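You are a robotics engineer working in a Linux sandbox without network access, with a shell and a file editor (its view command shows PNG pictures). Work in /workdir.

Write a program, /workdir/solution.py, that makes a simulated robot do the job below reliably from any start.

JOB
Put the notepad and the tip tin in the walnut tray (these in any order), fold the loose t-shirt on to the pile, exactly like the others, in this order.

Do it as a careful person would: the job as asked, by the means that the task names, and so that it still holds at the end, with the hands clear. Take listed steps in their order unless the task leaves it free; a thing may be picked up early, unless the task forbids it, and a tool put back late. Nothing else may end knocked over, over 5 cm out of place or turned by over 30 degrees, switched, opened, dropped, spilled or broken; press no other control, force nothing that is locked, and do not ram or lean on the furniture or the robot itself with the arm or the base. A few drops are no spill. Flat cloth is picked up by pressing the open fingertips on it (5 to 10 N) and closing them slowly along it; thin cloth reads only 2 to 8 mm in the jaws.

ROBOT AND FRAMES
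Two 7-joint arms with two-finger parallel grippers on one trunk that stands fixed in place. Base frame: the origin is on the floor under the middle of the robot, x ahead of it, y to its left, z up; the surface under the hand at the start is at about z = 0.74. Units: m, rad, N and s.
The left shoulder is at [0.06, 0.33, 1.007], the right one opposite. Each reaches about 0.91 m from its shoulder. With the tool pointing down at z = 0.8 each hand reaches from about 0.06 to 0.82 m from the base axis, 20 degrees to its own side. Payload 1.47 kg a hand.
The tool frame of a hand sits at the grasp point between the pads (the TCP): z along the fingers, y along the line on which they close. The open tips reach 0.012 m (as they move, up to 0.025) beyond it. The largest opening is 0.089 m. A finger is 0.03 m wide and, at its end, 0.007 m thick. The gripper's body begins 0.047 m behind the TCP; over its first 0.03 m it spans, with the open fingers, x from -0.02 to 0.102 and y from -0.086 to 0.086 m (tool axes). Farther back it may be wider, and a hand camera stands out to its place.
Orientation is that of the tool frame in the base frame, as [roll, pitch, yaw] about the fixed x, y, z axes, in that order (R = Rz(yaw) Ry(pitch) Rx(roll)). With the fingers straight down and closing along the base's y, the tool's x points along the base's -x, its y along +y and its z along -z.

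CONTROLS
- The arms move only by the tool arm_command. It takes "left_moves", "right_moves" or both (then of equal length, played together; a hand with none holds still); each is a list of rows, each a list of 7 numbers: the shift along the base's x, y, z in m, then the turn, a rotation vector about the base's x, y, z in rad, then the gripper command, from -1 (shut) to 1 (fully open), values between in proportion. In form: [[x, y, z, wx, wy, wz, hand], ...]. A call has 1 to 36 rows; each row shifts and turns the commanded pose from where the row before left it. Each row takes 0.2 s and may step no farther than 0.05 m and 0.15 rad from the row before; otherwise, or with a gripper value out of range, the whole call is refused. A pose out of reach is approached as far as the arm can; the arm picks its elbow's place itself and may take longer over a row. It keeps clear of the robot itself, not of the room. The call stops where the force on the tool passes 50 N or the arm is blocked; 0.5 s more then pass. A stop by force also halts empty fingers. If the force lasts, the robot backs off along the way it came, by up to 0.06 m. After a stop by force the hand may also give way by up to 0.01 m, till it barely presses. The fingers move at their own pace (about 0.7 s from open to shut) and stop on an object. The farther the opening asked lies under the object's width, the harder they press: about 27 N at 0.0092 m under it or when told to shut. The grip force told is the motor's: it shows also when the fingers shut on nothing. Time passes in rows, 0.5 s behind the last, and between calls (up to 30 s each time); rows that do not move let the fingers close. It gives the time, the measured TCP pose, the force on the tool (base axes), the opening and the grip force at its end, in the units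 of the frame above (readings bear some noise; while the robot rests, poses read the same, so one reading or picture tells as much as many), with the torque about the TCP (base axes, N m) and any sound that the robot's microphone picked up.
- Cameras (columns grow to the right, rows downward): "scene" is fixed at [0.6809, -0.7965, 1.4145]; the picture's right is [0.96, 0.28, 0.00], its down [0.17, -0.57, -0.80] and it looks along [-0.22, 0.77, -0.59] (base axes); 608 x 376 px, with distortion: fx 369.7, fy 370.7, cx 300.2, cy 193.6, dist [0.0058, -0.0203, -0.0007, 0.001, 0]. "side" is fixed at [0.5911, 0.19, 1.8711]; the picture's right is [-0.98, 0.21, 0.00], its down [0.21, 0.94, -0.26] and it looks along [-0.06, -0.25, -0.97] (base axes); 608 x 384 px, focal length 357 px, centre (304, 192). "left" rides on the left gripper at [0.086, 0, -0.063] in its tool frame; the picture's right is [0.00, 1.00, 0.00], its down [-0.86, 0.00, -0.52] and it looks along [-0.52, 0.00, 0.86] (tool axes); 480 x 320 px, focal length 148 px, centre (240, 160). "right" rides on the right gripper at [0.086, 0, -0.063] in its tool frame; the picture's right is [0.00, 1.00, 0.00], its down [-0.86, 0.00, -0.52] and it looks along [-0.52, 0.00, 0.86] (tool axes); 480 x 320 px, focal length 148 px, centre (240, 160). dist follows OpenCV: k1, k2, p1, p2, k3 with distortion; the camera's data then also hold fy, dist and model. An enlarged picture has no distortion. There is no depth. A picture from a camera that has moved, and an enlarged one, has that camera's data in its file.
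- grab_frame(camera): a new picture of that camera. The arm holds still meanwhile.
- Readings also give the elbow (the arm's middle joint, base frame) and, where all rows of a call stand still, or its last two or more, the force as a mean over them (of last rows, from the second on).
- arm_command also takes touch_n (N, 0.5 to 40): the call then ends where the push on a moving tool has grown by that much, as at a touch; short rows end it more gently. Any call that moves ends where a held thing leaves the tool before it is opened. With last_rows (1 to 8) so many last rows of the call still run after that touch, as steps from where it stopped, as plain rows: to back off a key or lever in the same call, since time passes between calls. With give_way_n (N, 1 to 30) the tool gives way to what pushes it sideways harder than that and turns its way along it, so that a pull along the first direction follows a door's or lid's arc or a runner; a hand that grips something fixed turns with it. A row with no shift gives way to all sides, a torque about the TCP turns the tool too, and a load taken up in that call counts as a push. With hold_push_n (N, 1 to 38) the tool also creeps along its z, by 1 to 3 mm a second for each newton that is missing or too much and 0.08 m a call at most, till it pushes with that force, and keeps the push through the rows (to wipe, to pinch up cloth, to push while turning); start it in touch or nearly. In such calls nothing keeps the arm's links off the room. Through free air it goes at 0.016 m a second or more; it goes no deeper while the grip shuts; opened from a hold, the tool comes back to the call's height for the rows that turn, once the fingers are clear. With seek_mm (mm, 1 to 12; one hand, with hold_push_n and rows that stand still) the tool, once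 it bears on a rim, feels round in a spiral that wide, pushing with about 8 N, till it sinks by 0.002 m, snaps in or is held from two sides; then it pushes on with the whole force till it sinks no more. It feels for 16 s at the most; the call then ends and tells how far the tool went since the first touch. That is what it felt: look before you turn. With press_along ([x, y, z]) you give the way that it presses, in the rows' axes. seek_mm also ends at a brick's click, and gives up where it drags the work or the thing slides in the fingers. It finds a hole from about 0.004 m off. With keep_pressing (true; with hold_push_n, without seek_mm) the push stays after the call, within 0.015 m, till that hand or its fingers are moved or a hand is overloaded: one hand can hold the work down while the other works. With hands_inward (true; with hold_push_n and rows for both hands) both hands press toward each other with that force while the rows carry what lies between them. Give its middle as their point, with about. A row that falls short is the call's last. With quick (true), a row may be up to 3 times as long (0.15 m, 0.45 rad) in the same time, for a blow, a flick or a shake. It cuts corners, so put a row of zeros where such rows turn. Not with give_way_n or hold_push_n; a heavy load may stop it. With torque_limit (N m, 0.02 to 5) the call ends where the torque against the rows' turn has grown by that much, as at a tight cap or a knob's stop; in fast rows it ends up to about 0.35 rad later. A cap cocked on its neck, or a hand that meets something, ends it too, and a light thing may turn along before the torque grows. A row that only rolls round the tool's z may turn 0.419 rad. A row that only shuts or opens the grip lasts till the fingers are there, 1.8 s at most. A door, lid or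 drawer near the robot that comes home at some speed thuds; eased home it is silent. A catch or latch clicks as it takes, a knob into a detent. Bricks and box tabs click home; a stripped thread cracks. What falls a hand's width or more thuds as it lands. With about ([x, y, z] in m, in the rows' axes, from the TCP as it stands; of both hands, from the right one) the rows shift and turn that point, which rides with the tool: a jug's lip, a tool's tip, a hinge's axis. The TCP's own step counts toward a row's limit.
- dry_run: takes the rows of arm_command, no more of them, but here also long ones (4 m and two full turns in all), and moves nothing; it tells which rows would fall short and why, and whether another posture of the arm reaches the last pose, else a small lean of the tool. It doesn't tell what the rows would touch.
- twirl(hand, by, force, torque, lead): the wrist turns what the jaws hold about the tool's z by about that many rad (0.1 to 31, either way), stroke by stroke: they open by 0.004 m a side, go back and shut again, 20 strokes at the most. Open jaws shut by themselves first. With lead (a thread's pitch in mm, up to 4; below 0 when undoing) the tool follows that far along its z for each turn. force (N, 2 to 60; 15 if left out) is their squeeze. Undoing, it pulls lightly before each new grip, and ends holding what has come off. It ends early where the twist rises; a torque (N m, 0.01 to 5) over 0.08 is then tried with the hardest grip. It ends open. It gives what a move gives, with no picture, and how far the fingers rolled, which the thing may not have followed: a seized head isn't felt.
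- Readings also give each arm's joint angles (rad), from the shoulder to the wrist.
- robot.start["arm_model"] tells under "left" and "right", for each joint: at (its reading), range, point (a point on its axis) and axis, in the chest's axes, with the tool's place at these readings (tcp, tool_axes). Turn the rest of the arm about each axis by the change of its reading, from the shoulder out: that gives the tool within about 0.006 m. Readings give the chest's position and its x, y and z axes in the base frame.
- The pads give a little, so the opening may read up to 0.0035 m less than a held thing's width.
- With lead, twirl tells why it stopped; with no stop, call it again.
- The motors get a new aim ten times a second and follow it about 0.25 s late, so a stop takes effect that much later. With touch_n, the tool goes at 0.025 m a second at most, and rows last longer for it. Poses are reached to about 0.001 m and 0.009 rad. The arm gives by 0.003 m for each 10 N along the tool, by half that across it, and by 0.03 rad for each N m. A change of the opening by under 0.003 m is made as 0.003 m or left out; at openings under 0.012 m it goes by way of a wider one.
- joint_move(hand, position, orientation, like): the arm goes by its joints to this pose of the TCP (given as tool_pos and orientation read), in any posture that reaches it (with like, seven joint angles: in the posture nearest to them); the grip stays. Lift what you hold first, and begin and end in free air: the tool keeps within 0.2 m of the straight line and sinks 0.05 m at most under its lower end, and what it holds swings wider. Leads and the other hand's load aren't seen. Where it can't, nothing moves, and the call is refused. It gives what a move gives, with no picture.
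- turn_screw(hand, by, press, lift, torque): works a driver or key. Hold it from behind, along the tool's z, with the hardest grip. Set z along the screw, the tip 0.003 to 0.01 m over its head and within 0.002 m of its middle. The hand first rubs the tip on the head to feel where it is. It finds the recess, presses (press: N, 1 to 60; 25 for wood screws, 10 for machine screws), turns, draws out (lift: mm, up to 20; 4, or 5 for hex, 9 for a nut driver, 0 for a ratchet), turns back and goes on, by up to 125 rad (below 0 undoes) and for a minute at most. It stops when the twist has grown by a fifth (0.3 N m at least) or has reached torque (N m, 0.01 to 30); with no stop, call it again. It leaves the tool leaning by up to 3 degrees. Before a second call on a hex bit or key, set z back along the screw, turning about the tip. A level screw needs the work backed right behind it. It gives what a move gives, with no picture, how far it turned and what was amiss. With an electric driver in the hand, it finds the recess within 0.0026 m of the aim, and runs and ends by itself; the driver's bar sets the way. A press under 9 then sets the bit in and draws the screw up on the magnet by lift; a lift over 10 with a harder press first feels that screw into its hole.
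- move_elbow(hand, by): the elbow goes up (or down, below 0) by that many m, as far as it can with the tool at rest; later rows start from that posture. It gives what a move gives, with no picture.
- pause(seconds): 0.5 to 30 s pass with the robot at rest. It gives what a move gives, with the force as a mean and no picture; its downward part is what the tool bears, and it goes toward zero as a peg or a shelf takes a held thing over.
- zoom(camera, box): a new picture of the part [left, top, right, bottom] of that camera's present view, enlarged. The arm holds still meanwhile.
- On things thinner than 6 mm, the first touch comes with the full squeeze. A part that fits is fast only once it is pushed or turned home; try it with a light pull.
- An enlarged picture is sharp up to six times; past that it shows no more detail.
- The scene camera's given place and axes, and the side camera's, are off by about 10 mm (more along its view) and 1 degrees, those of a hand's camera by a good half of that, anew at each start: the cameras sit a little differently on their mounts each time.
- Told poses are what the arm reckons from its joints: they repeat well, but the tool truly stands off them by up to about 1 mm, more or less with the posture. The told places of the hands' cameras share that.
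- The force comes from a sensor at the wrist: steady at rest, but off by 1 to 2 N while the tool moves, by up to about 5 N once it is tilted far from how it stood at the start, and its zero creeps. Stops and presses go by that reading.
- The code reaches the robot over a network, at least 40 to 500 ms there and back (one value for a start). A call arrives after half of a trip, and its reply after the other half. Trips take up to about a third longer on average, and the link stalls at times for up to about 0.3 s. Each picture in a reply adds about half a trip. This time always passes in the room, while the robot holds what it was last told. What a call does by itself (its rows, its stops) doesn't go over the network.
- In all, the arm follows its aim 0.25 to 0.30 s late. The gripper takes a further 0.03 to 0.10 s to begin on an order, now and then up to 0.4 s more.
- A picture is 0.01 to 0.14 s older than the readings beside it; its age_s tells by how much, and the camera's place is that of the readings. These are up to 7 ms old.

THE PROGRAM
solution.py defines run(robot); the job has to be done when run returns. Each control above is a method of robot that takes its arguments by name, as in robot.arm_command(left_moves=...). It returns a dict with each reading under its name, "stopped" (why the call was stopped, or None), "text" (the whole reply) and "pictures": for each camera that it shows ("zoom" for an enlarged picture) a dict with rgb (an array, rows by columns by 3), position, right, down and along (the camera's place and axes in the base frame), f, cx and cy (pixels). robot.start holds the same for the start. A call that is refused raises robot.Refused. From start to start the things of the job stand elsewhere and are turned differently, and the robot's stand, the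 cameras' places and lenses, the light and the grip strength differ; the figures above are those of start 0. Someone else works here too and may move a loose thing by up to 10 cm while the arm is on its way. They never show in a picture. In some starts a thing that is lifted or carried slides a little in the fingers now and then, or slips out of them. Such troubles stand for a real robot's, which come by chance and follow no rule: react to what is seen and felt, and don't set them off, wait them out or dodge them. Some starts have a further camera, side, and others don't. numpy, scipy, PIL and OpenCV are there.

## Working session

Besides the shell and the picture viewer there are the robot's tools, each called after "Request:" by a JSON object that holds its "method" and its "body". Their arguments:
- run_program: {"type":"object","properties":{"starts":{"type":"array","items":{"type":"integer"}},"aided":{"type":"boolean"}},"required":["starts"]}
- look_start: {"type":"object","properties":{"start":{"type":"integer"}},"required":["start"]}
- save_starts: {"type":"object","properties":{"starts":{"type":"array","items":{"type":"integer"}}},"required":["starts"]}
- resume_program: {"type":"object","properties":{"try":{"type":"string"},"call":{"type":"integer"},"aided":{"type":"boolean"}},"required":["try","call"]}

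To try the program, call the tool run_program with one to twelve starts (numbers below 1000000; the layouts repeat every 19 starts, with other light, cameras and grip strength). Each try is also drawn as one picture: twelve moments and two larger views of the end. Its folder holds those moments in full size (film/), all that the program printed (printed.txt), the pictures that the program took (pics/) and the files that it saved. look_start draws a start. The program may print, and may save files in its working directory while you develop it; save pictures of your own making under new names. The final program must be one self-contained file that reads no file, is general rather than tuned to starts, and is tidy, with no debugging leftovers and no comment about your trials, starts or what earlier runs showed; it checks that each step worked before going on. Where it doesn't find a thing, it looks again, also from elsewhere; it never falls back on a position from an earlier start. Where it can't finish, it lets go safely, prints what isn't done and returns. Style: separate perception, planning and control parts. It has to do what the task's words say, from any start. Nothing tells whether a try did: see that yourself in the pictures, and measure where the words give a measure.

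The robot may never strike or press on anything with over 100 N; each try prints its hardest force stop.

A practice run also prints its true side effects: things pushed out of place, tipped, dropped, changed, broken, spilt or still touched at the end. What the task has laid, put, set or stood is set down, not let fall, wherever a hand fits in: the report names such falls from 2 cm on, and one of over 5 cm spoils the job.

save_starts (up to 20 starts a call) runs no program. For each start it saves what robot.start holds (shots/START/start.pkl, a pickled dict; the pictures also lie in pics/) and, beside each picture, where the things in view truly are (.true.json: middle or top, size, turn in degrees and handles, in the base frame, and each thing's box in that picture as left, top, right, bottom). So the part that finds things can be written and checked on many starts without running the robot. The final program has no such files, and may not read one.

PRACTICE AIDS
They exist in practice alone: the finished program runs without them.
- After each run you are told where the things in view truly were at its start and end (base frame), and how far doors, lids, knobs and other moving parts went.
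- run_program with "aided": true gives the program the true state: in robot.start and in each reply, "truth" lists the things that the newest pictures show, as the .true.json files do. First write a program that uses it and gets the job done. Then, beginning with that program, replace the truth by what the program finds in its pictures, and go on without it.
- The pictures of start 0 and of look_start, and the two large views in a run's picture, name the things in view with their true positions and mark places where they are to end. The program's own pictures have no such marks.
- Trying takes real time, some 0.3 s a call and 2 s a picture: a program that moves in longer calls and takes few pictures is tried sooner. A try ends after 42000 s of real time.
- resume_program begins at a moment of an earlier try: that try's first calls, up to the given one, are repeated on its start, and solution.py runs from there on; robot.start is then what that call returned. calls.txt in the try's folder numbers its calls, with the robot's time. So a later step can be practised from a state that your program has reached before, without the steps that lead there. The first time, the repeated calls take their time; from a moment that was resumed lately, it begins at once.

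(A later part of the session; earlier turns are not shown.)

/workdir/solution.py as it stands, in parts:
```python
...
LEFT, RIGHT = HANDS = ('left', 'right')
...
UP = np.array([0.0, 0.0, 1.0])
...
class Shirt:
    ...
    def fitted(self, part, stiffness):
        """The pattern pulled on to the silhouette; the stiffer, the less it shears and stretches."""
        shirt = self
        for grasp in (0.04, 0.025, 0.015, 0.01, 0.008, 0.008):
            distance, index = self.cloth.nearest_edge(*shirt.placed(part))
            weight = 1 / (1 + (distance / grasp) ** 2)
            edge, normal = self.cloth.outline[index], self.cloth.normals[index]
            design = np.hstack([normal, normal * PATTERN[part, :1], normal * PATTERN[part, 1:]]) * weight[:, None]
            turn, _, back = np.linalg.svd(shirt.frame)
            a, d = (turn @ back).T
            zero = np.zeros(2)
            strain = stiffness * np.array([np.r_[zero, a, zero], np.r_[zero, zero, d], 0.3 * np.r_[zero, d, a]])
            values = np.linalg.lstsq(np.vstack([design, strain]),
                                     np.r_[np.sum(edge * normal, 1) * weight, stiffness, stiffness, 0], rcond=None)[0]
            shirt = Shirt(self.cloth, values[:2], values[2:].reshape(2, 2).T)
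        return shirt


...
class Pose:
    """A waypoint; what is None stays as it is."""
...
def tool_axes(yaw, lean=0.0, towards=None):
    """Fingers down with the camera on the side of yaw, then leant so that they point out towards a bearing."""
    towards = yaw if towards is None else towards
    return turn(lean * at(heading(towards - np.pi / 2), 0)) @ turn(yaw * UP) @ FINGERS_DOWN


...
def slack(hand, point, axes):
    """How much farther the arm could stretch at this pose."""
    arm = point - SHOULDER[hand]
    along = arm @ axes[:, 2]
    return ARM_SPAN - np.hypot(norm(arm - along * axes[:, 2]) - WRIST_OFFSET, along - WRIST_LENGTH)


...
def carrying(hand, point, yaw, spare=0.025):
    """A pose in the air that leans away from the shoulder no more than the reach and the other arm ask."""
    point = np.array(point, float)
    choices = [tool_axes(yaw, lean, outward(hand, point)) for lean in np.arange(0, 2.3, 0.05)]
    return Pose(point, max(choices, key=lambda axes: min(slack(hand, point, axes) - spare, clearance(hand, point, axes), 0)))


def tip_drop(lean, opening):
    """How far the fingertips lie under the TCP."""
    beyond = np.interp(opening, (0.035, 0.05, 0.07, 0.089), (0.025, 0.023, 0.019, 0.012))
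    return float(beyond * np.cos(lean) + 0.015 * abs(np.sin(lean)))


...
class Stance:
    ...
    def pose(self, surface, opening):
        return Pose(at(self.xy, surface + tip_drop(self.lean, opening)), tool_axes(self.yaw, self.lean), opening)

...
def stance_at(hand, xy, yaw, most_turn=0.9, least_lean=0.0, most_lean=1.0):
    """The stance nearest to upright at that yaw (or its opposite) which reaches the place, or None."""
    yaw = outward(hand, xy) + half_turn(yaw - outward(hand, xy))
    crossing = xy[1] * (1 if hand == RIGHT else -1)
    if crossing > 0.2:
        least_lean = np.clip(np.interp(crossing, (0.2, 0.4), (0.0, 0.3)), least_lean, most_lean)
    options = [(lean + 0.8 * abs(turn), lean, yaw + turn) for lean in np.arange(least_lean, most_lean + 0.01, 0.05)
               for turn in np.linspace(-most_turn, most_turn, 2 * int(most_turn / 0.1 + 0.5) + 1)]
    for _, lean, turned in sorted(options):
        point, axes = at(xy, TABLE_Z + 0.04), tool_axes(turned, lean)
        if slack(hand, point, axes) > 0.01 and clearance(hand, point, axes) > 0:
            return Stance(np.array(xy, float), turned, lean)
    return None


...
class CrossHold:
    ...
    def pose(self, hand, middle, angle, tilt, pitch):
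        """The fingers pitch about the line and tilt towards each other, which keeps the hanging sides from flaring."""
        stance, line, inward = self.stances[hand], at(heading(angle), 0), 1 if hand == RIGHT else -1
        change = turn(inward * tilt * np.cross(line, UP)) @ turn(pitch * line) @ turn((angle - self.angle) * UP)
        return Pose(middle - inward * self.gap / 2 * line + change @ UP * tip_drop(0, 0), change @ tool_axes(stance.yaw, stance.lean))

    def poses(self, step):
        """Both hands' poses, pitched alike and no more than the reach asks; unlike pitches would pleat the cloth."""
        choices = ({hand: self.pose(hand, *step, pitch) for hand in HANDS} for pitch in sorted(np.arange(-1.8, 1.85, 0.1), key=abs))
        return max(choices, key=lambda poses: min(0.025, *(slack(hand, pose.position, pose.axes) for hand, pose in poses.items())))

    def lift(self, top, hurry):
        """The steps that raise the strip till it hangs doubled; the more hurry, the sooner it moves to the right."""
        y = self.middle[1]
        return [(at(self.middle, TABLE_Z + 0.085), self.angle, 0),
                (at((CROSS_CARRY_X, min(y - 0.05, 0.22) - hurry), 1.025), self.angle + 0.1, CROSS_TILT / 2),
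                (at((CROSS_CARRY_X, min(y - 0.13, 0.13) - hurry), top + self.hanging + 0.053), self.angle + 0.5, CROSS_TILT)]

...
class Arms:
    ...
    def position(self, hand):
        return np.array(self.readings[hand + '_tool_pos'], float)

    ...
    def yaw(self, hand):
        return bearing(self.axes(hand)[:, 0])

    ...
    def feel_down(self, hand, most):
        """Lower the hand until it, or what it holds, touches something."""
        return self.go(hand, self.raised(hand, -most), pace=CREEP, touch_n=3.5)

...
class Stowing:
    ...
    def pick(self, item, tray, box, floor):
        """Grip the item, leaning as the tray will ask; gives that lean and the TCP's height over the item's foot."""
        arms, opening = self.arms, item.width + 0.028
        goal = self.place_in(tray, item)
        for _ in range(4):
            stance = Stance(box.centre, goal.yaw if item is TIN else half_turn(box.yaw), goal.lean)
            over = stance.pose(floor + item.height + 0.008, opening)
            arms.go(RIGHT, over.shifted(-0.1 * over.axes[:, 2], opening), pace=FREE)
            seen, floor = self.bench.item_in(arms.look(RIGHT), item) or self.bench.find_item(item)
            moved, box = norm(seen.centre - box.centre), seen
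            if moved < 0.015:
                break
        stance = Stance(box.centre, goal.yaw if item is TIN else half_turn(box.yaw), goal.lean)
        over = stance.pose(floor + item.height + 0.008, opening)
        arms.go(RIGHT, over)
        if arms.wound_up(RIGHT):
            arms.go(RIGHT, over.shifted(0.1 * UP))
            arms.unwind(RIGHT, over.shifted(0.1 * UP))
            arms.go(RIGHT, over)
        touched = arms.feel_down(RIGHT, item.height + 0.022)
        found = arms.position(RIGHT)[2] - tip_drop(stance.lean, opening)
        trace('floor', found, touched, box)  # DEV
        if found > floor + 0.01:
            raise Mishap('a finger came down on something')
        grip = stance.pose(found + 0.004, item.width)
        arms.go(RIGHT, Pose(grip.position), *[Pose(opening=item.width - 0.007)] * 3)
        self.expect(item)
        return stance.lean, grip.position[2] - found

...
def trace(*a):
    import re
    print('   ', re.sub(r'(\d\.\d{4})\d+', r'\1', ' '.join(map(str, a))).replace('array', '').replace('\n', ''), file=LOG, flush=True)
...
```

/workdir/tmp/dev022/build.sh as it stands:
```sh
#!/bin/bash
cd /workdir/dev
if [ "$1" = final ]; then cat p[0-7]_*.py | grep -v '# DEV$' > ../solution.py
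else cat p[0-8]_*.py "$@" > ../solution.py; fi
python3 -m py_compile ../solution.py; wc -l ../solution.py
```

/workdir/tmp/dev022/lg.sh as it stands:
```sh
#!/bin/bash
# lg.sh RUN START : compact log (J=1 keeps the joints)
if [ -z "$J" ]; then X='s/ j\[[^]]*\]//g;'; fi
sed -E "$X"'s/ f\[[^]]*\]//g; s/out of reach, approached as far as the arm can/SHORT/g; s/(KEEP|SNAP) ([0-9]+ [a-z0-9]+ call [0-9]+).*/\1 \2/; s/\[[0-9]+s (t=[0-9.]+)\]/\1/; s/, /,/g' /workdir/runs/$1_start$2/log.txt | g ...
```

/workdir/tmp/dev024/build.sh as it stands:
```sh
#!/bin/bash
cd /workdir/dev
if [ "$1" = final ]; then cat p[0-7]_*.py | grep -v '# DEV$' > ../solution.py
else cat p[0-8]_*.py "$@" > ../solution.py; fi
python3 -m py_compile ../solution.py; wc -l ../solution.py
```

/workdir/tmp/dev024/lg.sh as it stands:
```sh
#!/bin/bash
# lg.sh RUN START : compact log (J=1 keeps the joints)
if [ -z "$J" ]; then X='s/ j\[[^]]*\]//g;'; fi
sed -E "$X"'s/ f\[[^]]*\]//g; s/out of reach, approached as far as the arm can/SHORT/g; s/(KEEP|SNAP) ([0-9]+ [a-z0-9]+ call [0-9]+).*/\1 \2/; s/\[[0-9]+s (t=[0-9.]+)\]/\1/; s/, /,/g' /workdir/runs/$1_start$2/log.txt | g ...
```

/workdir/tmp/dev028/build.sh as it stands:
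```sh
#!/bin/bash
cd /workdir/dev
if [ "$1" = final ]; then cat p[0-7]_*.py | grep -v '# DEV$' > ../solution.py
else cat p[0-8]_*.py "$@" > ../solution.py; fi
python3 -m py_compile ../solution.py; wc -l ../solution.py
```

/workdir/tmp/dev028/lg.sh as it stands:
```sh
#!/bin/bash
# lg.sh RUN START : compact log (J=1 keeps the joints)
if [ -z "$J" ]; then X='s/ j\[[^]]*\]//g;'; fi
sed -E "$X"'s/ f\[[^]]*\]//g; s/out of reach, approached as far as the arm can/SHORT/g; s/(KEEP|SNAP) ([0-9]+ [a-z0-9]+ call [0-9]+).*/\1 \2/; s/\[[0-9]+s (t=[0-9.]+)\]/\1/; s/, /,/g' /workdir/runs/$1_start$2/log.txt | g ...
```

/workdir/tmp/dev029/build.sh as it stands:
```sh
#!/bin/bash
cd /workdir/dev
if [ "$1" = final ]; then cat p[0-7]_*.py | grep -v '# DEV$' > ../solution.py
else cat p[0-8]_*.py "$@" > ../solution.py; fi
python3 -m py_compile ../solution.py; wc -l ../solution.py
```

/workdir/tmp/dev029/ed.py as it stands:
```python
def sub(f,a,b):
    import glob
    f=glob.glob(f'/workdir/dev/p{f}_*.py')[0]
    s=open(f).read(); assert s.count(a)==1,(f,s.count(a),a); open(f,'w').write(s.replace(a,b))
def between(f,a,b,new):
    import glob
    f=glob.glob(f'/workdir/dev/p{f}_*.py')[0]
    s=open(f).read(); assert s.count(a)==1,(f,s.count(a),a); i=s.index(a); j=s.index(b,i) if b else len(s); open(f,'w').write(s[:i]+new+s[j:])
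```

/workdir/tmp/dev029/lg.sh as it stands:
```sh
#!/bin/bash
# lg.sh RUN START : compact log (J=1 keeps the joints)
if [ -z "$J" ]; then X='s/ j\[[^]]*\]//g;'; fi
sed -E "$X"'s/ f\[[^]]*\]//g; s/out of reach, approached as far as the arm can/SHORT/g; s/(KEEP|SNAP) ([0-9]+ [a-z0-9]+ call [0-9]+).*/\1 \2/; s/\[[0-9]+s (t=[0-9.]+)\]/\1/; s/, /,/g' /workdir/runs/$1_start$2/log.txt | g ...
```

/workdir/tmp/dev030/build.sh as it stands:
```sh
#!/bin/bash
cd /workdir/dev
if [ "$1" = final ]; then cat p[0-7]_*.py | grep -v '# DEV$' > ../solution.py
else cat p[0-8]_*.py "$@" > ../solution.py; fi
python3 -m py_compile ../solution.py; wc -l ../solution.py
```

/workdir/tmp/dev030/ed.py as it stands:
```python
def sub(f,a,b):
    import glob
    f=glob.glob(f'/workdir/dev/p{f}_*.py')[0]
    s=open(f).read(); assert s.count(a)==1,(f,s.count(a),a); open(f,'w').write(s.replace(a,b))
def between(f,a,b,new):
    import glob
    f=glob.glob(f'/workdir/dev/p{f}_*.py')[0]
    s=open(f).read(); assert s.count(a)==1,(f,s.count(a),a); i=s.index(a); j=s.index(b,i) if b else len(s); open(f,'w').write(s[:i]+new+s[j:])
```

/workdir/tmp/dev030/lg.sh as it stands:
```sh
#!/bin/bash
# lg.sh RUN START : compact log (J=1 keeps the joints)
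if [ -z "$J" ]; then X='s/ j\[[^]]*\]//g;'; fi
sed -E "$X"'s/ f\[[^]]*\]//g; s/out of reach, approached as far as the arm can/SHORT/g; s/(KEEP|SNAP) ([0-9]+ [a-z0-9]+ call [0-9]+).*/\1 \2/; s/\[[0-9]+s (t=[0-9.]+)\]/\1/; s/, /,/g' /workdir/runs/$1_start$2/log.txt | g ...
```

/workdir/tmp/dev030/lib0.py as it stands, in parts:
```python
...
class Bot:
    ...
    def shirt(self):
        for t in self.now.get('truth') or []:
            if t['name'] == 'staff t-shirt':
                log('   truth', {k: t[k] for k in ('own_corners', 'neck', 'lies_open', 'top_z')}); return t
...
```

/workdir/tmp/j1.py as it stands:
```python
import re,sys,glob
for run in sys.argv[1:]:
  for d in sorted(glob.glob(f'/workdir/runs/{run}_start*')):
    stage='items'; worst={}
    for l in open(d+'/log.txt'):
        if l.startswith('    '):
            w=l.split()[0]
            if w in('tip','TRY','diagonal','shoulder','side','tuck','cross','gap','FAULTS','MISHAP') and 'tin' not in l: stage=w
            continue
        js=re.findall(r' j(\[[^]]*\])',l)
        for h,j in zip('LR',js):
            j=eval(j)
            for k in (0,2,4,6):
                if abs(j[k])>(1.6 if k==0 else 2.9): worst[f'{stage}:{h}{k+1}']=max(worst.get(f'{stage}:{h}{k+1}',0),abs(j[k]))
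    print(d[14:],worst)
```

Request:
{"method": "run_program", "body": {"starts": [65,71,84,90,98,109,81,107], "aided": true}}

```text
start 65: the program ran to its end; ended at 99 s after 86 calls; force stops 0; side effects: none; picture: runs/031_start65/film.png
truly, at the start (base frame, m): notepad middle [0.553, -0.123, 0.787], turned -78.0 degrees; walnut tray top [0.91, -0.19, 0.744], turned -90.0 degrees; tip tin middle [0.661, -0.206, 0.797], turned -92.0 degrees; staff t-shirt middle [0.601, 0.444, 0.784], its own corners (two of the hem, then the upper outer ends) [[0.621, 0.378, 0.741], [0.59, 0.585, 0.748], [0.654, 0.505, 0.741], [0.649, 0.466, 0.741]], the middle of its top edge [0.663, 0.523, 0.741], 14% lying open; decaf box middle [0.47, -0.83, 0.761], turned -95.0 degrees; biscuit box middle [0.57, -0.835, 0.759], turned -83.0 degrees
truly, at the end (base frame, m): notepad middle [0.905, -0.152, 0.752], turned -91.0 degrees; walnut tray top [0.91, -0.191, 0.744], turned -90.0 degrees; tip tin middle [0.91, -0.244, 0.762], turned -91.0 degrees; staff t-shirt middle [0.601, 0.444, 0.784], its own corners (two of the hem, then the upper outer ends) [[0.621, 0.378, 0.741], [0.59, 0.585, 0.748], [0.654, 0.505, 0.741], [0.649, 0.466, 0.741]], the middle of its top edge [0.663, 0.523, 0.741], 14% lying open
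Not done: t-shirt

start 71: the program ran to its end; ended at 111 s after 82 calls; force stops 0; side effects: none; picture: runs/031_start71/film.png
truly, at the start (base frame, m): notepad middle [0.449, 0.057, 0.787], turned -76.0 degrees; walnut tray top [0.81, 0.01, 0.744], turned -90.0 degrees; tip tin middle [0.56, -0.023, 0.797], turned -90.0 degrees; staff t-shirt middle [0.511, 0.594, 0.784], its own corners (two of the hem, then the upper outer ends) [[0.525, 0.526, 0.741], [0.514, 0.736, 0.748], [0.57, 0.65, 0.741], [0.561, 0.611, 0.741]], the middle of its top edge [0.58, 0.667, 0.741], 14% lying open; folded red t-shirt middle [0.509, 0.013, 0.769], turned -89.0 degrees; folded red t-shirt middle [0.516, 0.006, 0.749], turned -91.0 degrees; walnut tray middle [0.81, 0.01, 0.751], turned -90.0 degrees
truly, at the end (base frame, m): notepad middle [0.814, 0.052, 0.752], turned -91.0 degrees; walnut tray top [0.81, 0.01, 0.744], turned -90.0 degrees; tip tin middle [0.81, -0.04, 0.762], turned -90.0 degrees; staff t-shirt middle [0.511, 0.594, 0.784], its own corners (two of the hem, then the upper outer ends) [[0.525, 0.526, 0.741], [0.514, 0.736, 0.748], [0.57, 0.65, 0.741], [0.561, 0.611, 0.741]], the middle of its top edge [0.58, 0.667, 0.741], 14% lying open
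Not done: t-shirt

start 84: the program ran to its end; ended at 112 s after 86 calls; force stops 0; side effects: none; picture: runs/031_start84/film.png
truly, at the start (base frame, m): notepad middle [0.553, -0.123, 0.787], turned -78.0 degrees; walnut tray top [0.91, -0.19, 0.744], turned -90.0 degrees; tip tin middle [0.661, -0.206, 0.797], turned -92.0 degrees; staff t-shirt middle [0.601, 0.444, 0.784], its own corners (two of the hem, then the upper outer ends) [[0.621, 0.378, 0.741], [0.59, 0.585, 0.748], [0.654, 0.505, 0.741], [0.649, 0.466, 0.741]], the middle of its top edge [0.663, 0.523, 0.741], 14% lying open; folded red t-shirt middle [0.612, -0.169, 0.769], turned -90.0 degrees; folded red t-shirt middle [0.618, -0.178, 0.749], turned -93.0 degrees
truly, at the end (base frame, m): notepad middle [0.906, -0.149, 0.752], turned -90.0 degrees; walnut tray top [0.91, -0.19, 0.744], turned -90.0 degrees; tip tin middle [0.908, -0.239, 0.762], turned -92.0 degrees; staff t-shirt middle [0.601, 0.444, 0.784], its own corners (two of the hem, then the upper outer ends) [[0.621, 0.378, 0.741], [0.59, 0.585, 0.748], [0.654, 0.505, 0.741], [0.649, 0.466, 0.741]], the middle of its top edge [0.663, 0.523, 0.741], 14% lying open
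Not done: t-shirt

start 90: the program ran to its end; ended at 116 s after 82 calls; force stops 0; side effects: none; picture: runs/031_start90/film.png
truly, at the start (base frame, m): notepad middle [0.449, 0.057, 0.787], turned -76.0 degrees; walnut tray top [0.81, 0.01, 0.744], turned -90.0 degrees; tip tin middle [0.56, -0.023, 0.797], turned -90.0 degrees; staff t-shirt middle [0.511, 0.594, 0.784], its own corners (two of the hem, then the upper outer ends) [[0.525, 0.526, 0.741], [0.514, 0.736, 0.748], [0.57, 0.65, 0.741], [0.561, 0.611, 0.741]], the middle of its top edge [0.58, 0.667, 0.741], 14% lying open; folded red t-shirt middle [0.509, 0.013, 0.769], turned -89.0 degrees; folded red t-shirt middle [0.516, 0.006, 0.749], turned -91.0 degrees
truly, at the end (base frame, m): notepad middle [0.814, 0.049, 0.752], turned -90.0 degrees; walnut tray top [0.81, 0.01, 0.744], turned -90.0 degrees; tip tin middle [0.811, -0.041, 0.762], turned -90.0 degrees; staff t-shirt middle [0.511, 0.594, 0.784], its own corners (two of the hem, then the upper outer ends) [[0.525, 0.526, 0.741], [0.514, 0.736, 0.748], [0.57, 0.65, 0.741], [0.561, 0.611, 0.741]], the middle of its top edge [0.58, 0.667, 0.741], 14% lying open
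Not done: t-shirt

start 98: the program ran to its end; ended at 109 s after 82 calls; force stops 0; side effects: none; picture: runs/031_start98/film.png
truly, at the start (base frame, m): notepad middle [0.548, -0.219, 0.787], turned -71.0 degrees; walnut tray top [0.91, -0.29, 0.744], turned -90.0 degrees; tip tin middle [0.665, -0.288, 0.797], turned -85.0 degrees; staff t-shirt middle [0.605, 0.286, 0.784], its own corners (two of the hem, then the upper outer ends) [[0.617, 0.217, 0.741], [0.614, 0.427, 0.748], [0.666, 0.339, 0.741], [0.656, 0.301, 0.741]], the middle of its top edge [0.678, 0.355, 0.741], 14% lying open; folded red t-shirt middle [0.612, -0.257, 0.769], turned -84.0 degrees; folded red t-shirt middle [0.616, -0.258, 0.749], turned -86.0 degrees
truly, at the end (base frame, m): notepad middle [0.917, -0.247, 0.752], turned -90.0 degrees; walnut tray top [0.91, -0.29, 0.744], turned -90.0 degrees; tip tin middle [0.913, -0.339, 0.762], turned -85.0 degrees; staff t-shirt middle [0.605, 0.286, 0.784], its own corners (two of the hem, then the upper outer ends) [[0.617, 0.217, 0.741], [0.614, 0.427, 0.748], [0.666, 0.339, 0.741], [0.656, 0.301, 0.741]], the middle of its top edge [0.678, 0.355, 0.741], 14% lying open
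Not done: t-shirt

start 109: the program ran to its end; ended at 137 s after 82 calls; force stops 0; side effects: none; picture: runs/031_start109/film.png
truly, at the start (base frame, m): notepad middle [0.449, 0.057, 0.787], turned -76.0 degrees; walnut tray top [0.81, 0.01, 0.744], turned -90.0 degrees; tip tin middle [0.56, -0.023, 0.797], turned -90.0 degrees; staff t-shirt middle [0.511, 0.594, 0.784], its own corners (two of the hem, then the upper outer ends) [[0.525, 0.526, 0.741], [0.513, 0.736, 0.748], [0.569, 0.65, 0.741], [0.561, 0.612, 0.741]], the middle of its top edge [0.58, 0.667, 0.741], 14% lying open; folded red t-shirt middle [0.509, 0.013, 0.769], turned -89.0 degrees; folded red t-shirt middle [0.516, 0.006, 0.749], turned -91.0 degrees; walnut tray middle [0.81, 0.01, 0.751], turned -90.0 degrees
truly, at the end (base frame, m): notepad middle [0.814, 0.051, 0.752], turned -90.0 degrees; walnut tray top [0.81, 0.01, 0.744], turned -90.0 degrees; tip tin middle [0.813, -0.04, 0.762], turned -90.0 degrees; staff t-shirt middle [0.511, 0.594, 0.784], its own corners (two of the hem, then the upper outer ends) [[0.525, 0.526, 0.741], [0.513, 0.736, 0.748], [0.569, 0.65, 0.741], [0.561, 0.612, 0.741]], the middle of its top edge [0.58, 0.667, 0.741], 14% lying open
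Not done: t-shirt

start 81: the program ran to its end; ended at 96 s after 82 calls; force stops 0; side effects: none; picture: runs/031_start81/film.png
truly, at the start (base frame, m): notepad middle [0.337, -0.218, 0.787], turned -77.0 degrees; walnut tray top [0.71, -0.29, 0.744], turned -90.0 degrees; tip tin middle [0.447, -0.299, 0.797], turned -91.0 degrees; staff t-shirt middle [0.451, 0.334, 0.784], its own corners (two of the hem, then the upper outer ends) [[0.434, 0.267, 0.741], [0.514, 0.461, 0.748], [0.528, 0.36, 0.741], [0.503, 0.329, 0.741]], the middle of its top edge [0.545, 0.37, 0.741], 14% lying open; folded red t-shirt middle [0.397, -0.263, 0.769], turned -89.0 degrees; folded red t-shirt middle [0.403, -0.271, 0.749], turned -92.0 degrees
truly, at the end (base frame, m): notepad middle [0.712, -0.249, 0.752], turned -90.0 degrees; walnut tray top [0.71, -0.29, 0.744], turned -90.0 degrees; tip tin middle [0.715, -0.339, 0.762], turned -91.0 degrees; staff t-shirt middle [0.451, 0.334, 0.784], its own corners (two of the hem, then the upper outer ends) [[0.434, 0.267, 0.741], [0.514, 0.461, 0.748], [0.528, 0.36, 0.741], [0.503, 0.329, 0.741]], the middle of its top edge [0.545, 0.37, 0.741], 14% lying open
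Not done: t-shirt

start 107: the program ran to its end; ended at 104 s after 82 calls; force stops 0; side effects: none; picture: runs/031_start107/film.png
truly, at the start (base frame, m): notepad middle [0.352, -0.198, 0.787], turned -74.0 degrees; walnut tray top [0.71, -0.29, 0.744], turned -90.0 degrees; tip tin middle [0.464, -0.275, 0.797], turned -88.0 degrees; staff t-shirt middle [0.399, 0.314, 0.784], its own corners (two of the hem, then the upper outer ends) [[0.404, 0.245, 0.741], [0.419, 0.454, 0.748], [0.464, 0.362, 0.741], [0.45, 0.325, 0.741]], the middle of its top edge [0.477, 0.377, 0.741], 14% lying open; folded red t-shirt middle [0.413, -0.241, 0.769], turned -87.0 degrees; folded red t-shirt middle [0.418, -0.246, 0.749], turned -90.0 degrees
truly, at the end (base frame, m): notepad middle [0.71, -0.249, 0.752], turned -90.0 degrees; walnut tray top [0.71, -0.29, 0.744], turned -90.0 degrees; tip tin middle [0.716, -0.339, 0.762], turned -88.0 degrees; staff t-shirt middle [0.399, 0.314, 0.784], its own corners (two of the hem, then the upper outer ends) [[0.404, 0.245, 0.741], [0.419, 0.454, 0.748], [0.464, 0.362, 0.741], [0.45, 0.325, 0.741]], the middle of its top edge [0.477, 0.377, 0.741], 14% lying open
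Not done: t-shirt
```

```bash
cd /workdir; python3 tmp/j1.py 031; for s in 98 109; do J=1 dev/lg.sh 031 $s | sed -E 's/\| \[0.36[^|]*\|/|/' | cut -c1-170 | grep -A14 -m1 "notepad Box"; done; J=1 dev/lg.sh 031 81 | sed -n 4,14p | cut -c1-250; grep -h calibration runs/031_*/log.txt | cut -c1-60
```

```text
031_start107 {}
031_start109 {'items:R1': 2.5}
031_start65 {'items:L1': 1.9, 'items:R1': 2.8, 'items:R3': 3.0}
031_start71 {'items:R1': 2.5}
031_start81 {}
031_start84 {'items:R1': 2.8}
031_start90 {}
031_start98 {'items:R7': 3.0}
    notepad Box(centre=([ 0.549,-0.22 ]),size=(0.0850,0.0557),yaw=0.3487) 0.78 Box(centre=([ 0.911,-0.289]),size=(0.126,0.198),yaw=0.0)
54 t=73.5  | [0.486,-0.243,0.897] w0.0828 j[-0.0,-0.2,0.4,2.6,2.0,0.1,-2.0]
56 t=75.8  | [0.542,-0.221,0.826] w0.0828 j[-0.1,0.2,0.3,2.3,2.9,0.1,-3.0]
57 t=78.7 touch | [0.542,-0.221,0.798] w0.0828 j[0.2,0.3,-0.0,2.3,2.8,0.2,-2.9]
    floor 0.7774 True Box(centre=([ 0.543,-0.221]),size=(0.0809,0.0537),yaw=0.3217)
58 t=80.6  | [0.543,-0.222,0.808] w0.0552 j[0.2,0.2,0.0,2.3,2.8,0.2,-2.9]
59 t=81.5  | [0.543,-0.223,0.82] w0.0552 j[0.3,0.2,-0.0,2.3,2.8,0.1,-2.8]
61 t=84.8  | [0.911,-0.247,0.821] w0.0552 j[0.4,1.4,-0.7,0.8,0.9,0.4,-0.2]
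62 t=89.3 touch | [0.912,-0.247,0.773] w0.0552 j[0.4,1.5,-0.7,0.6,0.9,0.4,-0.2]
    foot 0.7422
63 t=91.2  | [0.91,-0.247,0.86] w0.0672 j[0.4,1.3,-0.7,0.8,0.9,0.5,-0.2]
64 t=93.6  | [0.713,-0.242,1.173] w0.0888 j[0.6,0.6,-1.0,0.9,0.6,1.5,-0.1]
66 t=94.9  | [0.67,-0.244,1.178] w0.0888 j[0.7,0.5,-1.0,1.0,0.5,1.6,-0.1]
    notepad Box(centre=([ 0.912,-0.246]),size=(0.0839,0.0559),yaw=0.0) 0.74 Box(centre=([ 0.911,-0.291]),size=(0.126,0.198),yaw=0.0)
68 t=97.2  | [0.551,-0.255,1.178] w0.0888 j[1.4,-0.2,-1.1,1.6,-0.3,1.4,0.3]
    notepad Box(centre=([0.448,0.055]),size=(0.0810,0.0548),yaw=0.2449) 0.78 Box(centre=([0.81,0.01]),size=(0.1279,0.1959),yaw=0.0)
54 t=90.3  | [0.381,0.041,0.901] w0.0823 j[-0.5,-0.3,1.4,2.5,-1.1,0.2,1.7]
56 t=93.3  | [0.446,0.056,0.824] w0.0823 j[-1.2,-0.7,2.0,2.3,-1.0,-0.1,1.8]
57 t=96.5 touch | [0.446,0.056,0.798] w0.0823 j[-1.2,-0.8,2.0,2.3,-1.0,-0.2,1.9]
    floor 0.7778 True Box(centre=([0.446,0.056]),size=(0.0785,0.0533),yaw=0.2449)
58 t=98.8  | [0.445,0.056,0.809] w0.0549 j[-1.2,-0.8,2.0,2.3,-1.0,-0.2,1.8]
59 t=99.9  | [0.446,0.056,0.82] w0.0549 j[-1.2,-0.7,2.0,2.3,-1.0,-0.2,1.8]
61 t=103.4  | [0.81,0.05,0.821] w0.0549 j[-2.5,-1.3,2.8,0.8,-0.2,0.5,0.8]
62 t=108.1 touch | [0.81,0.051,0.774] w0.0549 j[-2.5,-1.4,2.7,0.7,-0.1,0.4,0.8]
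    foot 0.7435
63 t=110.4  | [0.81,0.05,0.863] w0.0672 j[-2.4,-1.2,2.7,0.8,-0.1,0.5,0.7]
64 t=113.1  | [0.62,-0.012,1.172] w0.0889 j[-2.2,-0.5,2.6,1.0,0.2,1.4,0.4]
66 t=115.7  | [0.556,-0.001,1.177] w0.0889 j[-2.0,-0.3,2.5,1.2,0.1,1.5,0.5]
    notepad Box(centre=([0.808,0.051]),size=(0.08,0.054),yaw=0.0) 0.74 Box(centre=([0.81,0.01]),size=(0.128,0.196),yaw=0.0)
68 t=117.7  | [0.359,0.33,1.301] w0.0889 j[-0.0,-0.7,0.0,1.8,0.0,1.5,-0.0] | [0.447,0.012,1.179] w0.0889 j[-1.8,-0.0,2.6,1.5,-0.2,1.5,0.8]
5 t=10.8  | [0.36,0.33,1.3] w0.0888 j[-0.0,-0.7,0.0,1.9,0.0,1.5,-0.0] | [0.45,-0.26,1.177] w0.0888 j[-0.0,-0.4,0.2,1.9,0.0,1.4,0.1]
7 t=12.7  | [0.36,0.33,1.3] w0.0888 j[-0.0,-0.7,0.0,1.9,0.0,1.5,-0.0] | [0.529,-0.262,1.179] w0.0888 j[-0.0,-0.2,0.2,1.7,-0.0,1.4,0.1]
9 t=14.3  | [0.36,0.33,1.299] w0.0888 j[-0.0,-0.7,0.0,1.9,0.0,1.5,-0.0] | [0.162,-0.322,1.21] w0.0888 j[0.0,-1.5,-0.0,2.3,0.0,1.7,-0.0]
11 t=15.8  | [0.36,0.33,1.3] w0.0888 j[-0.0,-0.7,0.0,1.9,0.0,1.5,-0.0] | [0.304,-0.311,1.13] w0.0888 j[0.4,-1.1,-0.1,2.5,-0.2,1.4,-0.7]
13 t=18.3  | [0.36,0.33,1.3] w0.0888 j[-0.0,-0.7,0.0,1.9,0.0,1.5,-0.0] | [0.304,-0.312,1.13] w0.0888 j[-0.2,-1.1,0.1,2.5,0.2,1.4,0.7]
15 t=20.3  right hand SHORT: row 3 (row 3: joint 2,4 at its end (1 is at the shoulder); short by 0.035 m and 0.192 rad) | [0.36,0.33,1.3] w0.0888 j[-0.0,-0.7,0.0,1.9,0.0,1.5,-0.0] | [0.28,-0.313,0.999] w0.0888 j[-0.3,-2.0,0.2,3.2,0.4,1.3,-0.1]
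17 t=22.7  | [0.36,0.33,1.3] w0.0888 j[-0.0,-0.7,0.0,1.9,0.0,1.5,-0.0] | [0.36,-0.33,1.301] w0.0888 j[0.0,-0.7,0.0,1.8,0.0,1.5,-0.0]
19 t=25.1  | [0.297,-0.058,1.212] w0.0888 j[0.4,-0.5,0.4,2.0,0.4,1.0,-0.3] | [0.36,-0.33,1.3] w0.0888 j[0.0,-0.7,0.0,1.9,0.0,1.5,-0.0]
21 t=26.5  | [0.371,-0.181,1.13] w0.0888 j[0.2,0.2,0.9,1.6,-0.2,1.1,1.0] | [0.36,-0.33,1.3] w0.0888 j[-0.0,-0.7,0.0,1.9,0.0,1.5,-0.0]
23 t=29.1  | [0.37,-0.18,1.128] w0.0888 j[0.1,0.2,1.0,1.6,-0.2,1.1,-0.8] | [0.36,-0.33,1.3] w0.0888 j[-0.0,-0.7,0.0,1.9,0.0,1.5,-0.0]
25 t=31.7  | [0.355,-0.153,0.966] w0.0888 j[0.3,0.0,0.7,2.4,-0.4,-0.1,0.3] | [0.36,-0.33,1.3] w0.0888 j[-0.0,-0.7,0.0,1.9,0.0,1.5,-0.0]
    calibration 18 [0.199 0.356 0.565] {'left': ([-0.001, -0
    calibration 18 [0.159 0.34  0.497] {'left': ([-0.002,  0
    calibration 19 [0.31  0.46  0.541] {'left': ([-0.004,  0
    calibration 18 [0.27  0.438 0.786] {'left': ([-0.002,  0
    calibration 17 [0.47  0.736 1.39 ] {'left': ([ 0.002, -0
    calibration 18 [0.293 0.77  1.581] {'left': ([-0.004, -0
    calibration 18 [0.217 0.409 0.656] {'left': ([ 0.001,  0
    calibration 19 [0.462 0.855 1.706] {'left': ([ 0.003,  0
```

```bash
cd /workdir; dev/build.sh final; python3 - <<'EOF'
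import ast,re,collections
src=open('solution.py').read(); t=ast.parse(src)
words=collections.Counter(re.findall(r'[A-Za-z_][A-Za-z_0-9]*',src))
defs=set()
for n in ast.walk(t):
    if isinstance(n,(ast.FunctionDef,ast.ClassDef)): defs.add(n.name)
    if isinstance(n,ast.Name) and isinstance(n.ctx,ast.Store): defs.add(n.id)
    if isinstance(n,ast.Attribute) and isinstance(n.ctx,ast.Store): defs.add(n.attr)
    if isinstance(n,ast.arg): defs.add(n.arg)
    if isinstance(n,(ast.Import,ast.ImportFrom)):
        for a in n.names: defs.add(a.asname or a.name)
print('once:',[d for d in defs if words[d]<2])
# unused locals per function
import builtins
glob={n.name for n in t.body if isinstance(n,(ast.FunctionDef,ast.ClassDef))}
for n in t.body:
    if isinstance(n,ast.Assign):
        for x in ast.walk(n):
            if isinstance(x,ast.Name) and isinstance(x.ctx,ast.Store): glob.add(x.id)
    if isinstance(n,(ast.Import,ast.ImportFrom)):
        for a in n.names: glob.add(a.asname or a.name)
for f in ast.walk(t):
    if isinstance(f,ast.FunctionDef):
        st={x.id for x in ast.walk(f) if isinstance(x,ast.Name) and isinstance(x.ctx,ast.Store)}|{a.arg for a in ast.walk(f) if isinstance(a,ast.arg)}
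        ld={x.id for x in ast.walk(f) if isinstance(x,ast.Name) and isinstance(x.ctx,ast.Load)}
        un=st-ld-{'_','self'}
        if un: print('unused in',f.name,un)
        sh=st&glob
        if sh: print('shadows in',f.name,sh)
allst={x.id for x in ast.walk(t) if isinstance(x,ast.Name) and isinstance(x.ctx,ast.Store)}|{a.arg for a in ast.walk(t) if isinstance(a,ast.arg)}|{n.name for n in ast.walk(t) if isinstance(n,ast.FunctionDef)}|{n.name for n in ast.walk(t) if isinstance(n,ast.ExceptHandler)}
print('undefined',{x.id for x in ast.walk(t) if isinstance(x,ast.Name)}-allst-glob-set(dir(builtins)))
print('long lines',sum(len(l)>130 for l in src.split('\n')),max(len(l) for l in src.split('\n')))
EOF
grep -n "#" solution.py | grep -v "# ---" | cut -c1-190; cat tmp/mock.py
```

```text
1607 ../solution.py
once: ['run', 'touched']
shadows in stance_at {'turn'}
shadows in fitted {'turn'}
unused in pick {'touched'}
undefined set()
long lines 5 135
19:# The robot and the things of the job (m, rad, N)
25:WRIST_CLEARANCE = 0.22  # from the other arm's foot
41:    place: float  # where it goes in the tray, along the tray's length
48:# Half the outline of the open shirt as (across, down), from between the collar's peaks.
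55:FOLDED_LOGO = (-0.014, 0.0)  # from the pile's middle
56:DIAGONAL_ANGLE = 0.86  # between the shirt's length and the line from a sleeve to the other side's hem corner
57:NEAR, FAR = 1, -1  # the sides of a shirt that lies with its hem to the left
58:SHOULDER_HOLD = 0.19  # from the shirt's middle
59:STRIP_WIDTH = 0.262  # with the sides tucked under; its ends widen to the pile's width as they hang
67:# Geometry
136:# Perception: pictures, top views and colours
267:# Perception: the table, the pile, the tray and the small things
377:# Perception: the loose shirt
638:# Planning: tool poses within the arms' reach
643:ALONG_X, ALONG_Y = np.pi / 2, 0.0  # the yaws at which the jaws close along the base's x and y
644:CROSS_FOLD = 0.365  # from the collar's peaks
645:CROSS_CARRY_X = 0.51  # nearer in, the left arm winds its first joint up; farther out, it falls short
646:CROSS_GAP, CROSS_TILT, CROSS_OPENING = 0.15, 0.1, 0.075  # of the hands that hold the strip across its middle
647:CROSS_SKEW = 0.02  # laying the shirt by its side leaves it sheared by about that much
688:WAITING = Pose(np.array([0.48, -0.36, 1.15]), tool_axes(0, 0.1), FULL_OPENING)  # the right hand, out of the left one's way
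808:    # (share of the way, the right hand's height, how much farther on and higher the left one is)
838:    hanging: float  # how much of the collar's half is left outside the fingers
885:# Control
888:# Paces as the most that one row shifts and turns.
893:ONE_LAYER, TWO_LAYERS = 0.0012, 0.0054  # the least opening that such a pinch of cloth reads
908:        self.repinches = 0  # how often the latest hold had to be taken again
993:            # A row that falls short is the last of its call; a small miss is passed over.
1097:# The job: getting to know the table, and the small things
1105:        self.pile_covered = False  # whether the shirt may have come to lie on it
1287:# The job: the shirt
1290:ROUNDS, PATIENCE = 30, 1700.0  # the shirt is not begun anew more often, or after so many seconds
1291:STRICT_TIME = 1100.0  # after so many seconds a fault that only just exceeds its limit is let pass
1294:COLLAR_DRIFT = 0.003  # towards the near side, as the sides are tucked under
1296:# A tuck lifts the fold's line inward till the flap hangs free, and lays it back over the flap: (inward, height).
1345:        self.trailing_yaw = ALONG_X  # at which the left hand's hold trails to the right with its pinched face up
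1445:        # The near shoulder comes to lie about 0.37 to the left of the right hand, which has to get there.
1496:        folds = STRIP_WIDTH / 2 + np.array([0.007, 0.006])  # at the shoulder and the hem; the middle draws in
import sys, os
os.chdir('/workdir/tmp/mk')
exec(open('/workdir/solution.py').read())
R='/workdir/runs/'
class Mock:
    class Refused(Exception): pass
    def __init__(s, d):
        s.p={h:np.array([0.36,SHOULDER[h][1],1.3]) for h in HANDS}; s.R={h:tool_axes(0,0.5) for h in HANDS}; s.w={h:0.089 for h in HANDS}; s.t=0; s.d=d
        s.start=s.reply(); s.state=0
    def reply(s,**k):
        r=dict(stopped=None,text='',t=round(s.t,1))
        for h in HANDS: r.update({h+'_joint angles':[0]*7,h+'_tool_pos':s.p[h].tolist(),h+'_orientation':Rotation.from_matrix(s.R[h]).as_euler('xyz').tolist(),h+'_width':max(s.w[h],0.007),h+'_ft_force':[0,0,0]})
        r.update(k); return r
    def joint_move(s,hand,position,orientation,like): s.p[hand]=np.array(position); s.R[hand]=Rotation.from_euler('xyz',orientation).as_matrix(); return s.reply()
    def arm_command(s,left_moves=None,right_moves=None,quick=False,touch_n=None,hold_push_n=None,**k):
        rows={h:m for h,m in ((LEFT,left_moves),(RIGHT,right_moves)) if m}; n=len(next(iter(rows.values()))); assert all(len(m)==n for m in rows.values()) and n<=36
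        was=dict(s.w); worst={h:1 for h in rows}; stop=None
        for i in range(n):
            for h,m in rows.items():
                r=np.array(m[i]); assert norm(r[:3])<=0.05*(3 if quick else 1) and norm(r[3:6])<=0.15*(3 if quick else 1)
                s.p[h]=s.p[h]+r[:3]; s.R[h]=Rotation.from_rotvec(r[3:6]).as_matrix()@s.R[h]; s.w[h]=(r[6]+1)/2*0.089
                worst[h]=min(worst[h],slack(h,s.p[h],s.R[h]))
            s.t+=0.2
            if touch_n and len(rows)==2 and (i>=n*0.45): stop='as was asked'; break
        s.t+=0.9
        for h in rows:
            if worst[h]<0.002: print('  short',COUNT[0]+1,h,round(worst[h],3),s.p[h].round(2))
        if any(was[h]==0 and s.w[h]>0 for h in rows) or (s.state==0 and s.p[LEFT][2]>1.5): s.state+=1
        return s.reply(stopped=stop)
    def dry_run(s,**k): return dict(text='',stopped=None)
    def grab_frame(s,camera): return s.reply(pictures={camera:{}})
    def pause(s,seconds): return s.reply()
    def zoom(s,camera,box):
        if camera in('scene','side'): return s.reply(pictures={'zoom':{}})
        k=pickle.load(open(R+SEQ.pop(0).replace(':','/')+'.pkl','rb')); s.arms.mounts=k['mounts']
        return s.reply(pictures={'zoom':k['picture']})

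def seq(t): return ['029_start'+q for q in t.split()]
k=pickle.load(open(R+'029_start78/k01_before.pkl','rb'))
SEQ=seq('78:k02_see 78:k02_see 78:k05_line 78:k06_diag 78:k07_see 78:k08_see 78:k09_see 78:k01_before 78:k11_after'); LAYS=1; ROUNDS=1
START.update(pickle.load(open('/workdir/shots/16/start.pkl','rb')))
m=Mock(0); a=m.arms=Arms(m); a.mounts=k['mounts']; b=Bench.__new__(Bench); b.arms=a; b.pile_top=0.78; b.pile=Box(**k['pile']); b.table=Table(**k['table']); b.tray=Box(b.pile.point(0.3),TRAY_SIZE,0); b.pile_covered=False
print(fold_shirt(a,b), m.t, SEQ)
SEQ=seq('78:k01_before'); print(b.pile_is_clear())
sys.exit()
s=Spreading(a,b)
for q in ('35:k05_see','35:k07_see','35:k04_diag'):
    SEQ=seq(q+' '+q); print(s.take_up(1),SEQ); s.let_go()
F=Folding(a,b); SEQ=seq('35:k07_see 35:k07_see'); sh=find_collar(F.see()); st=Strip.of(sh)
cs=cross_stances; cross_stances=lambda s,x=(0,0): x[1]<-0.01 and cs(s,x); print(F.within_reach(sh,st).axis, st.axis)
```

```bash
cd /workdir; python3 - <<'EOF'
import sys; sys.path.insert(0,'/workdir/dev')
from ed import *
sub(6,"touched = arms.feel_down(RIGHT, item.height + 0.022)","arms.feel_down(RIGHT, item.height + 0.022)")
sub(6,"trace('floor', found, touched, box)","trace('floor', found, box)")
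sub(4,"""    options = [(lean + 0.8 * abs(turn), lean, yaw + turn) for lean in np.arange(least_lean, most_lean + 0.01, 0.05)
               for turn in np.linspace""","""    options = [(lean + 0.8 * abs(twist), lean, yaw + twist) for lean in np.arange(least_lean, most_lean + 0.01, 0.05)
               for twist in np.linspace""")
sub(3,"""            turn, _, back = np.linalg.svd(shirt.frame)
            a, d = (turn @ back).T""","""            forth, _, back = np.linalg.svd(shirt.frame)
            a, d = (forth @ back).T""")
EOF
dev/build.sh; python3 tmp/mock.py | tail -5; dev/build.sh final; awk 'length>130 {print FILENAME": "FNR": "$0}' solution.py; grep -n "trace\|dev_\|keep(\|open(\|pickle\|DEV" solution.py; mkdir -p tmp/final032; cp solution.py dev/p*.py tmp/final032/
```

```text
1704 ../solution.py
  short 81 left -0.006 [ 0.78 -0.21  1.14]
True 120.20000000000081 []
True
1607 ../solution.py
solution.py: 676:             steps[hand] += [Pose(now[hand].position + share * leg[:3], turn(share * leg[3:]) @ now[hand].axes, goals[hand].opening)
solution.py: 852:         return Pose(middle - inward * self.gap / 2 * line + change @ UP * tip_drop(0, 0), change @ tool_axes(stance.yaw, stance.lean))
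solution.py: 856:         choices = ({hand: self.pose(hand, *step, pitch) for hand in HANDS} for pitch in sorted(np.arange(-1.8, 1.85, 0.1), key=abs))
solution.py: 857:         return max(choices, key=lambda poses: min(0.025, *(slack(hand, pose.position, pose.axes) for hand, pose in poses.items())))
solution.py: 1467:         half = {hand: carrying(hand, (arms.position(hand) + lift[hand][0].position) / 2 + 0.02 * UP, (arms.yaw(hand) + yaws[hand]) / 2)
```

```bash
cd /workdir; python3 - <<'EOF'
import sys; sys.path.insert(0,'/workdir/dev')
from ed import *
sub(4,"""            steps[hand] += [Pose(now[hand].position + share * leg[:3], turn(share * leg[3:]) @ now[hand].axes, goals[hand].opening)
""","""            start, opening = now[hand], goals[hand].opening
            steps[hand] += [Pose(start.position + share * leg[:3], turn(share * leg[3:]) @ start.axes, opening)
""")
sub(4,"""        return Pose(middle - inward * self.gap / 2 * line + change @ UP * tip_drop(0, 0), change @ tool_axes(stance.yaw, stance.lean))
""","""        tips = middle - inward * self.gap / 2 * line
        return Pose(tips + change @ UP * tip_drop(0, 0), change @ tool_axes(stance.yaw, stance.lean))
""")
sub(4,"""        choices = ({hand: self.pose(hand, *step, pitch) for hand in HANDS} for pitch in sorted(np.arange(-1.8, 1.85, 0.1), key=abs))
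        return max(choices, key=lambda poses: min(0.025, *(slack(hand, pose.position, pose.axes) for hand, pose in poses.items())))
""","""        pitches = sorted(np.arange(-1.8, 1.85, 0.1), key=abs)
        return max(({hand: self.pose(hand, *step, pitch) for hand in HANDS} for pitch in pitches),
                   key=lambda poses: min(0.025, *(slack(hand, pose.position, pose.axes) for hand, pose in poses.items())))
""")
sub(7,"""        half = {hand: carrying(hand, (arms.position(hand) + lift[hand][0].position) / 2 + 0.02 * UP, (arms.yaw(hand) + yaws[hand]) / 2)
                for hand in HANDS}
""","""        half = {hand: carrying(hand, (arms.position(hand) + lift[hand][0].position) / 2 + 0.02 * UP,
                               (arms.yaw(hand) + yaws[hand]) / 2) for hand in HANDS}
""")
EOF
dev/build.sh; python3 tmp/mock.py | tail -3; dev/build.sh final; awk 'length>130' solution.py; cp solution.py dev/p*.py tmp/final032/
```

```text
1707 ../solution.py
  short 81 left -0.006 [ 0.78 -0.21  1.14]
True 120.20000000000081 []
True
1610 ../solution.py
```

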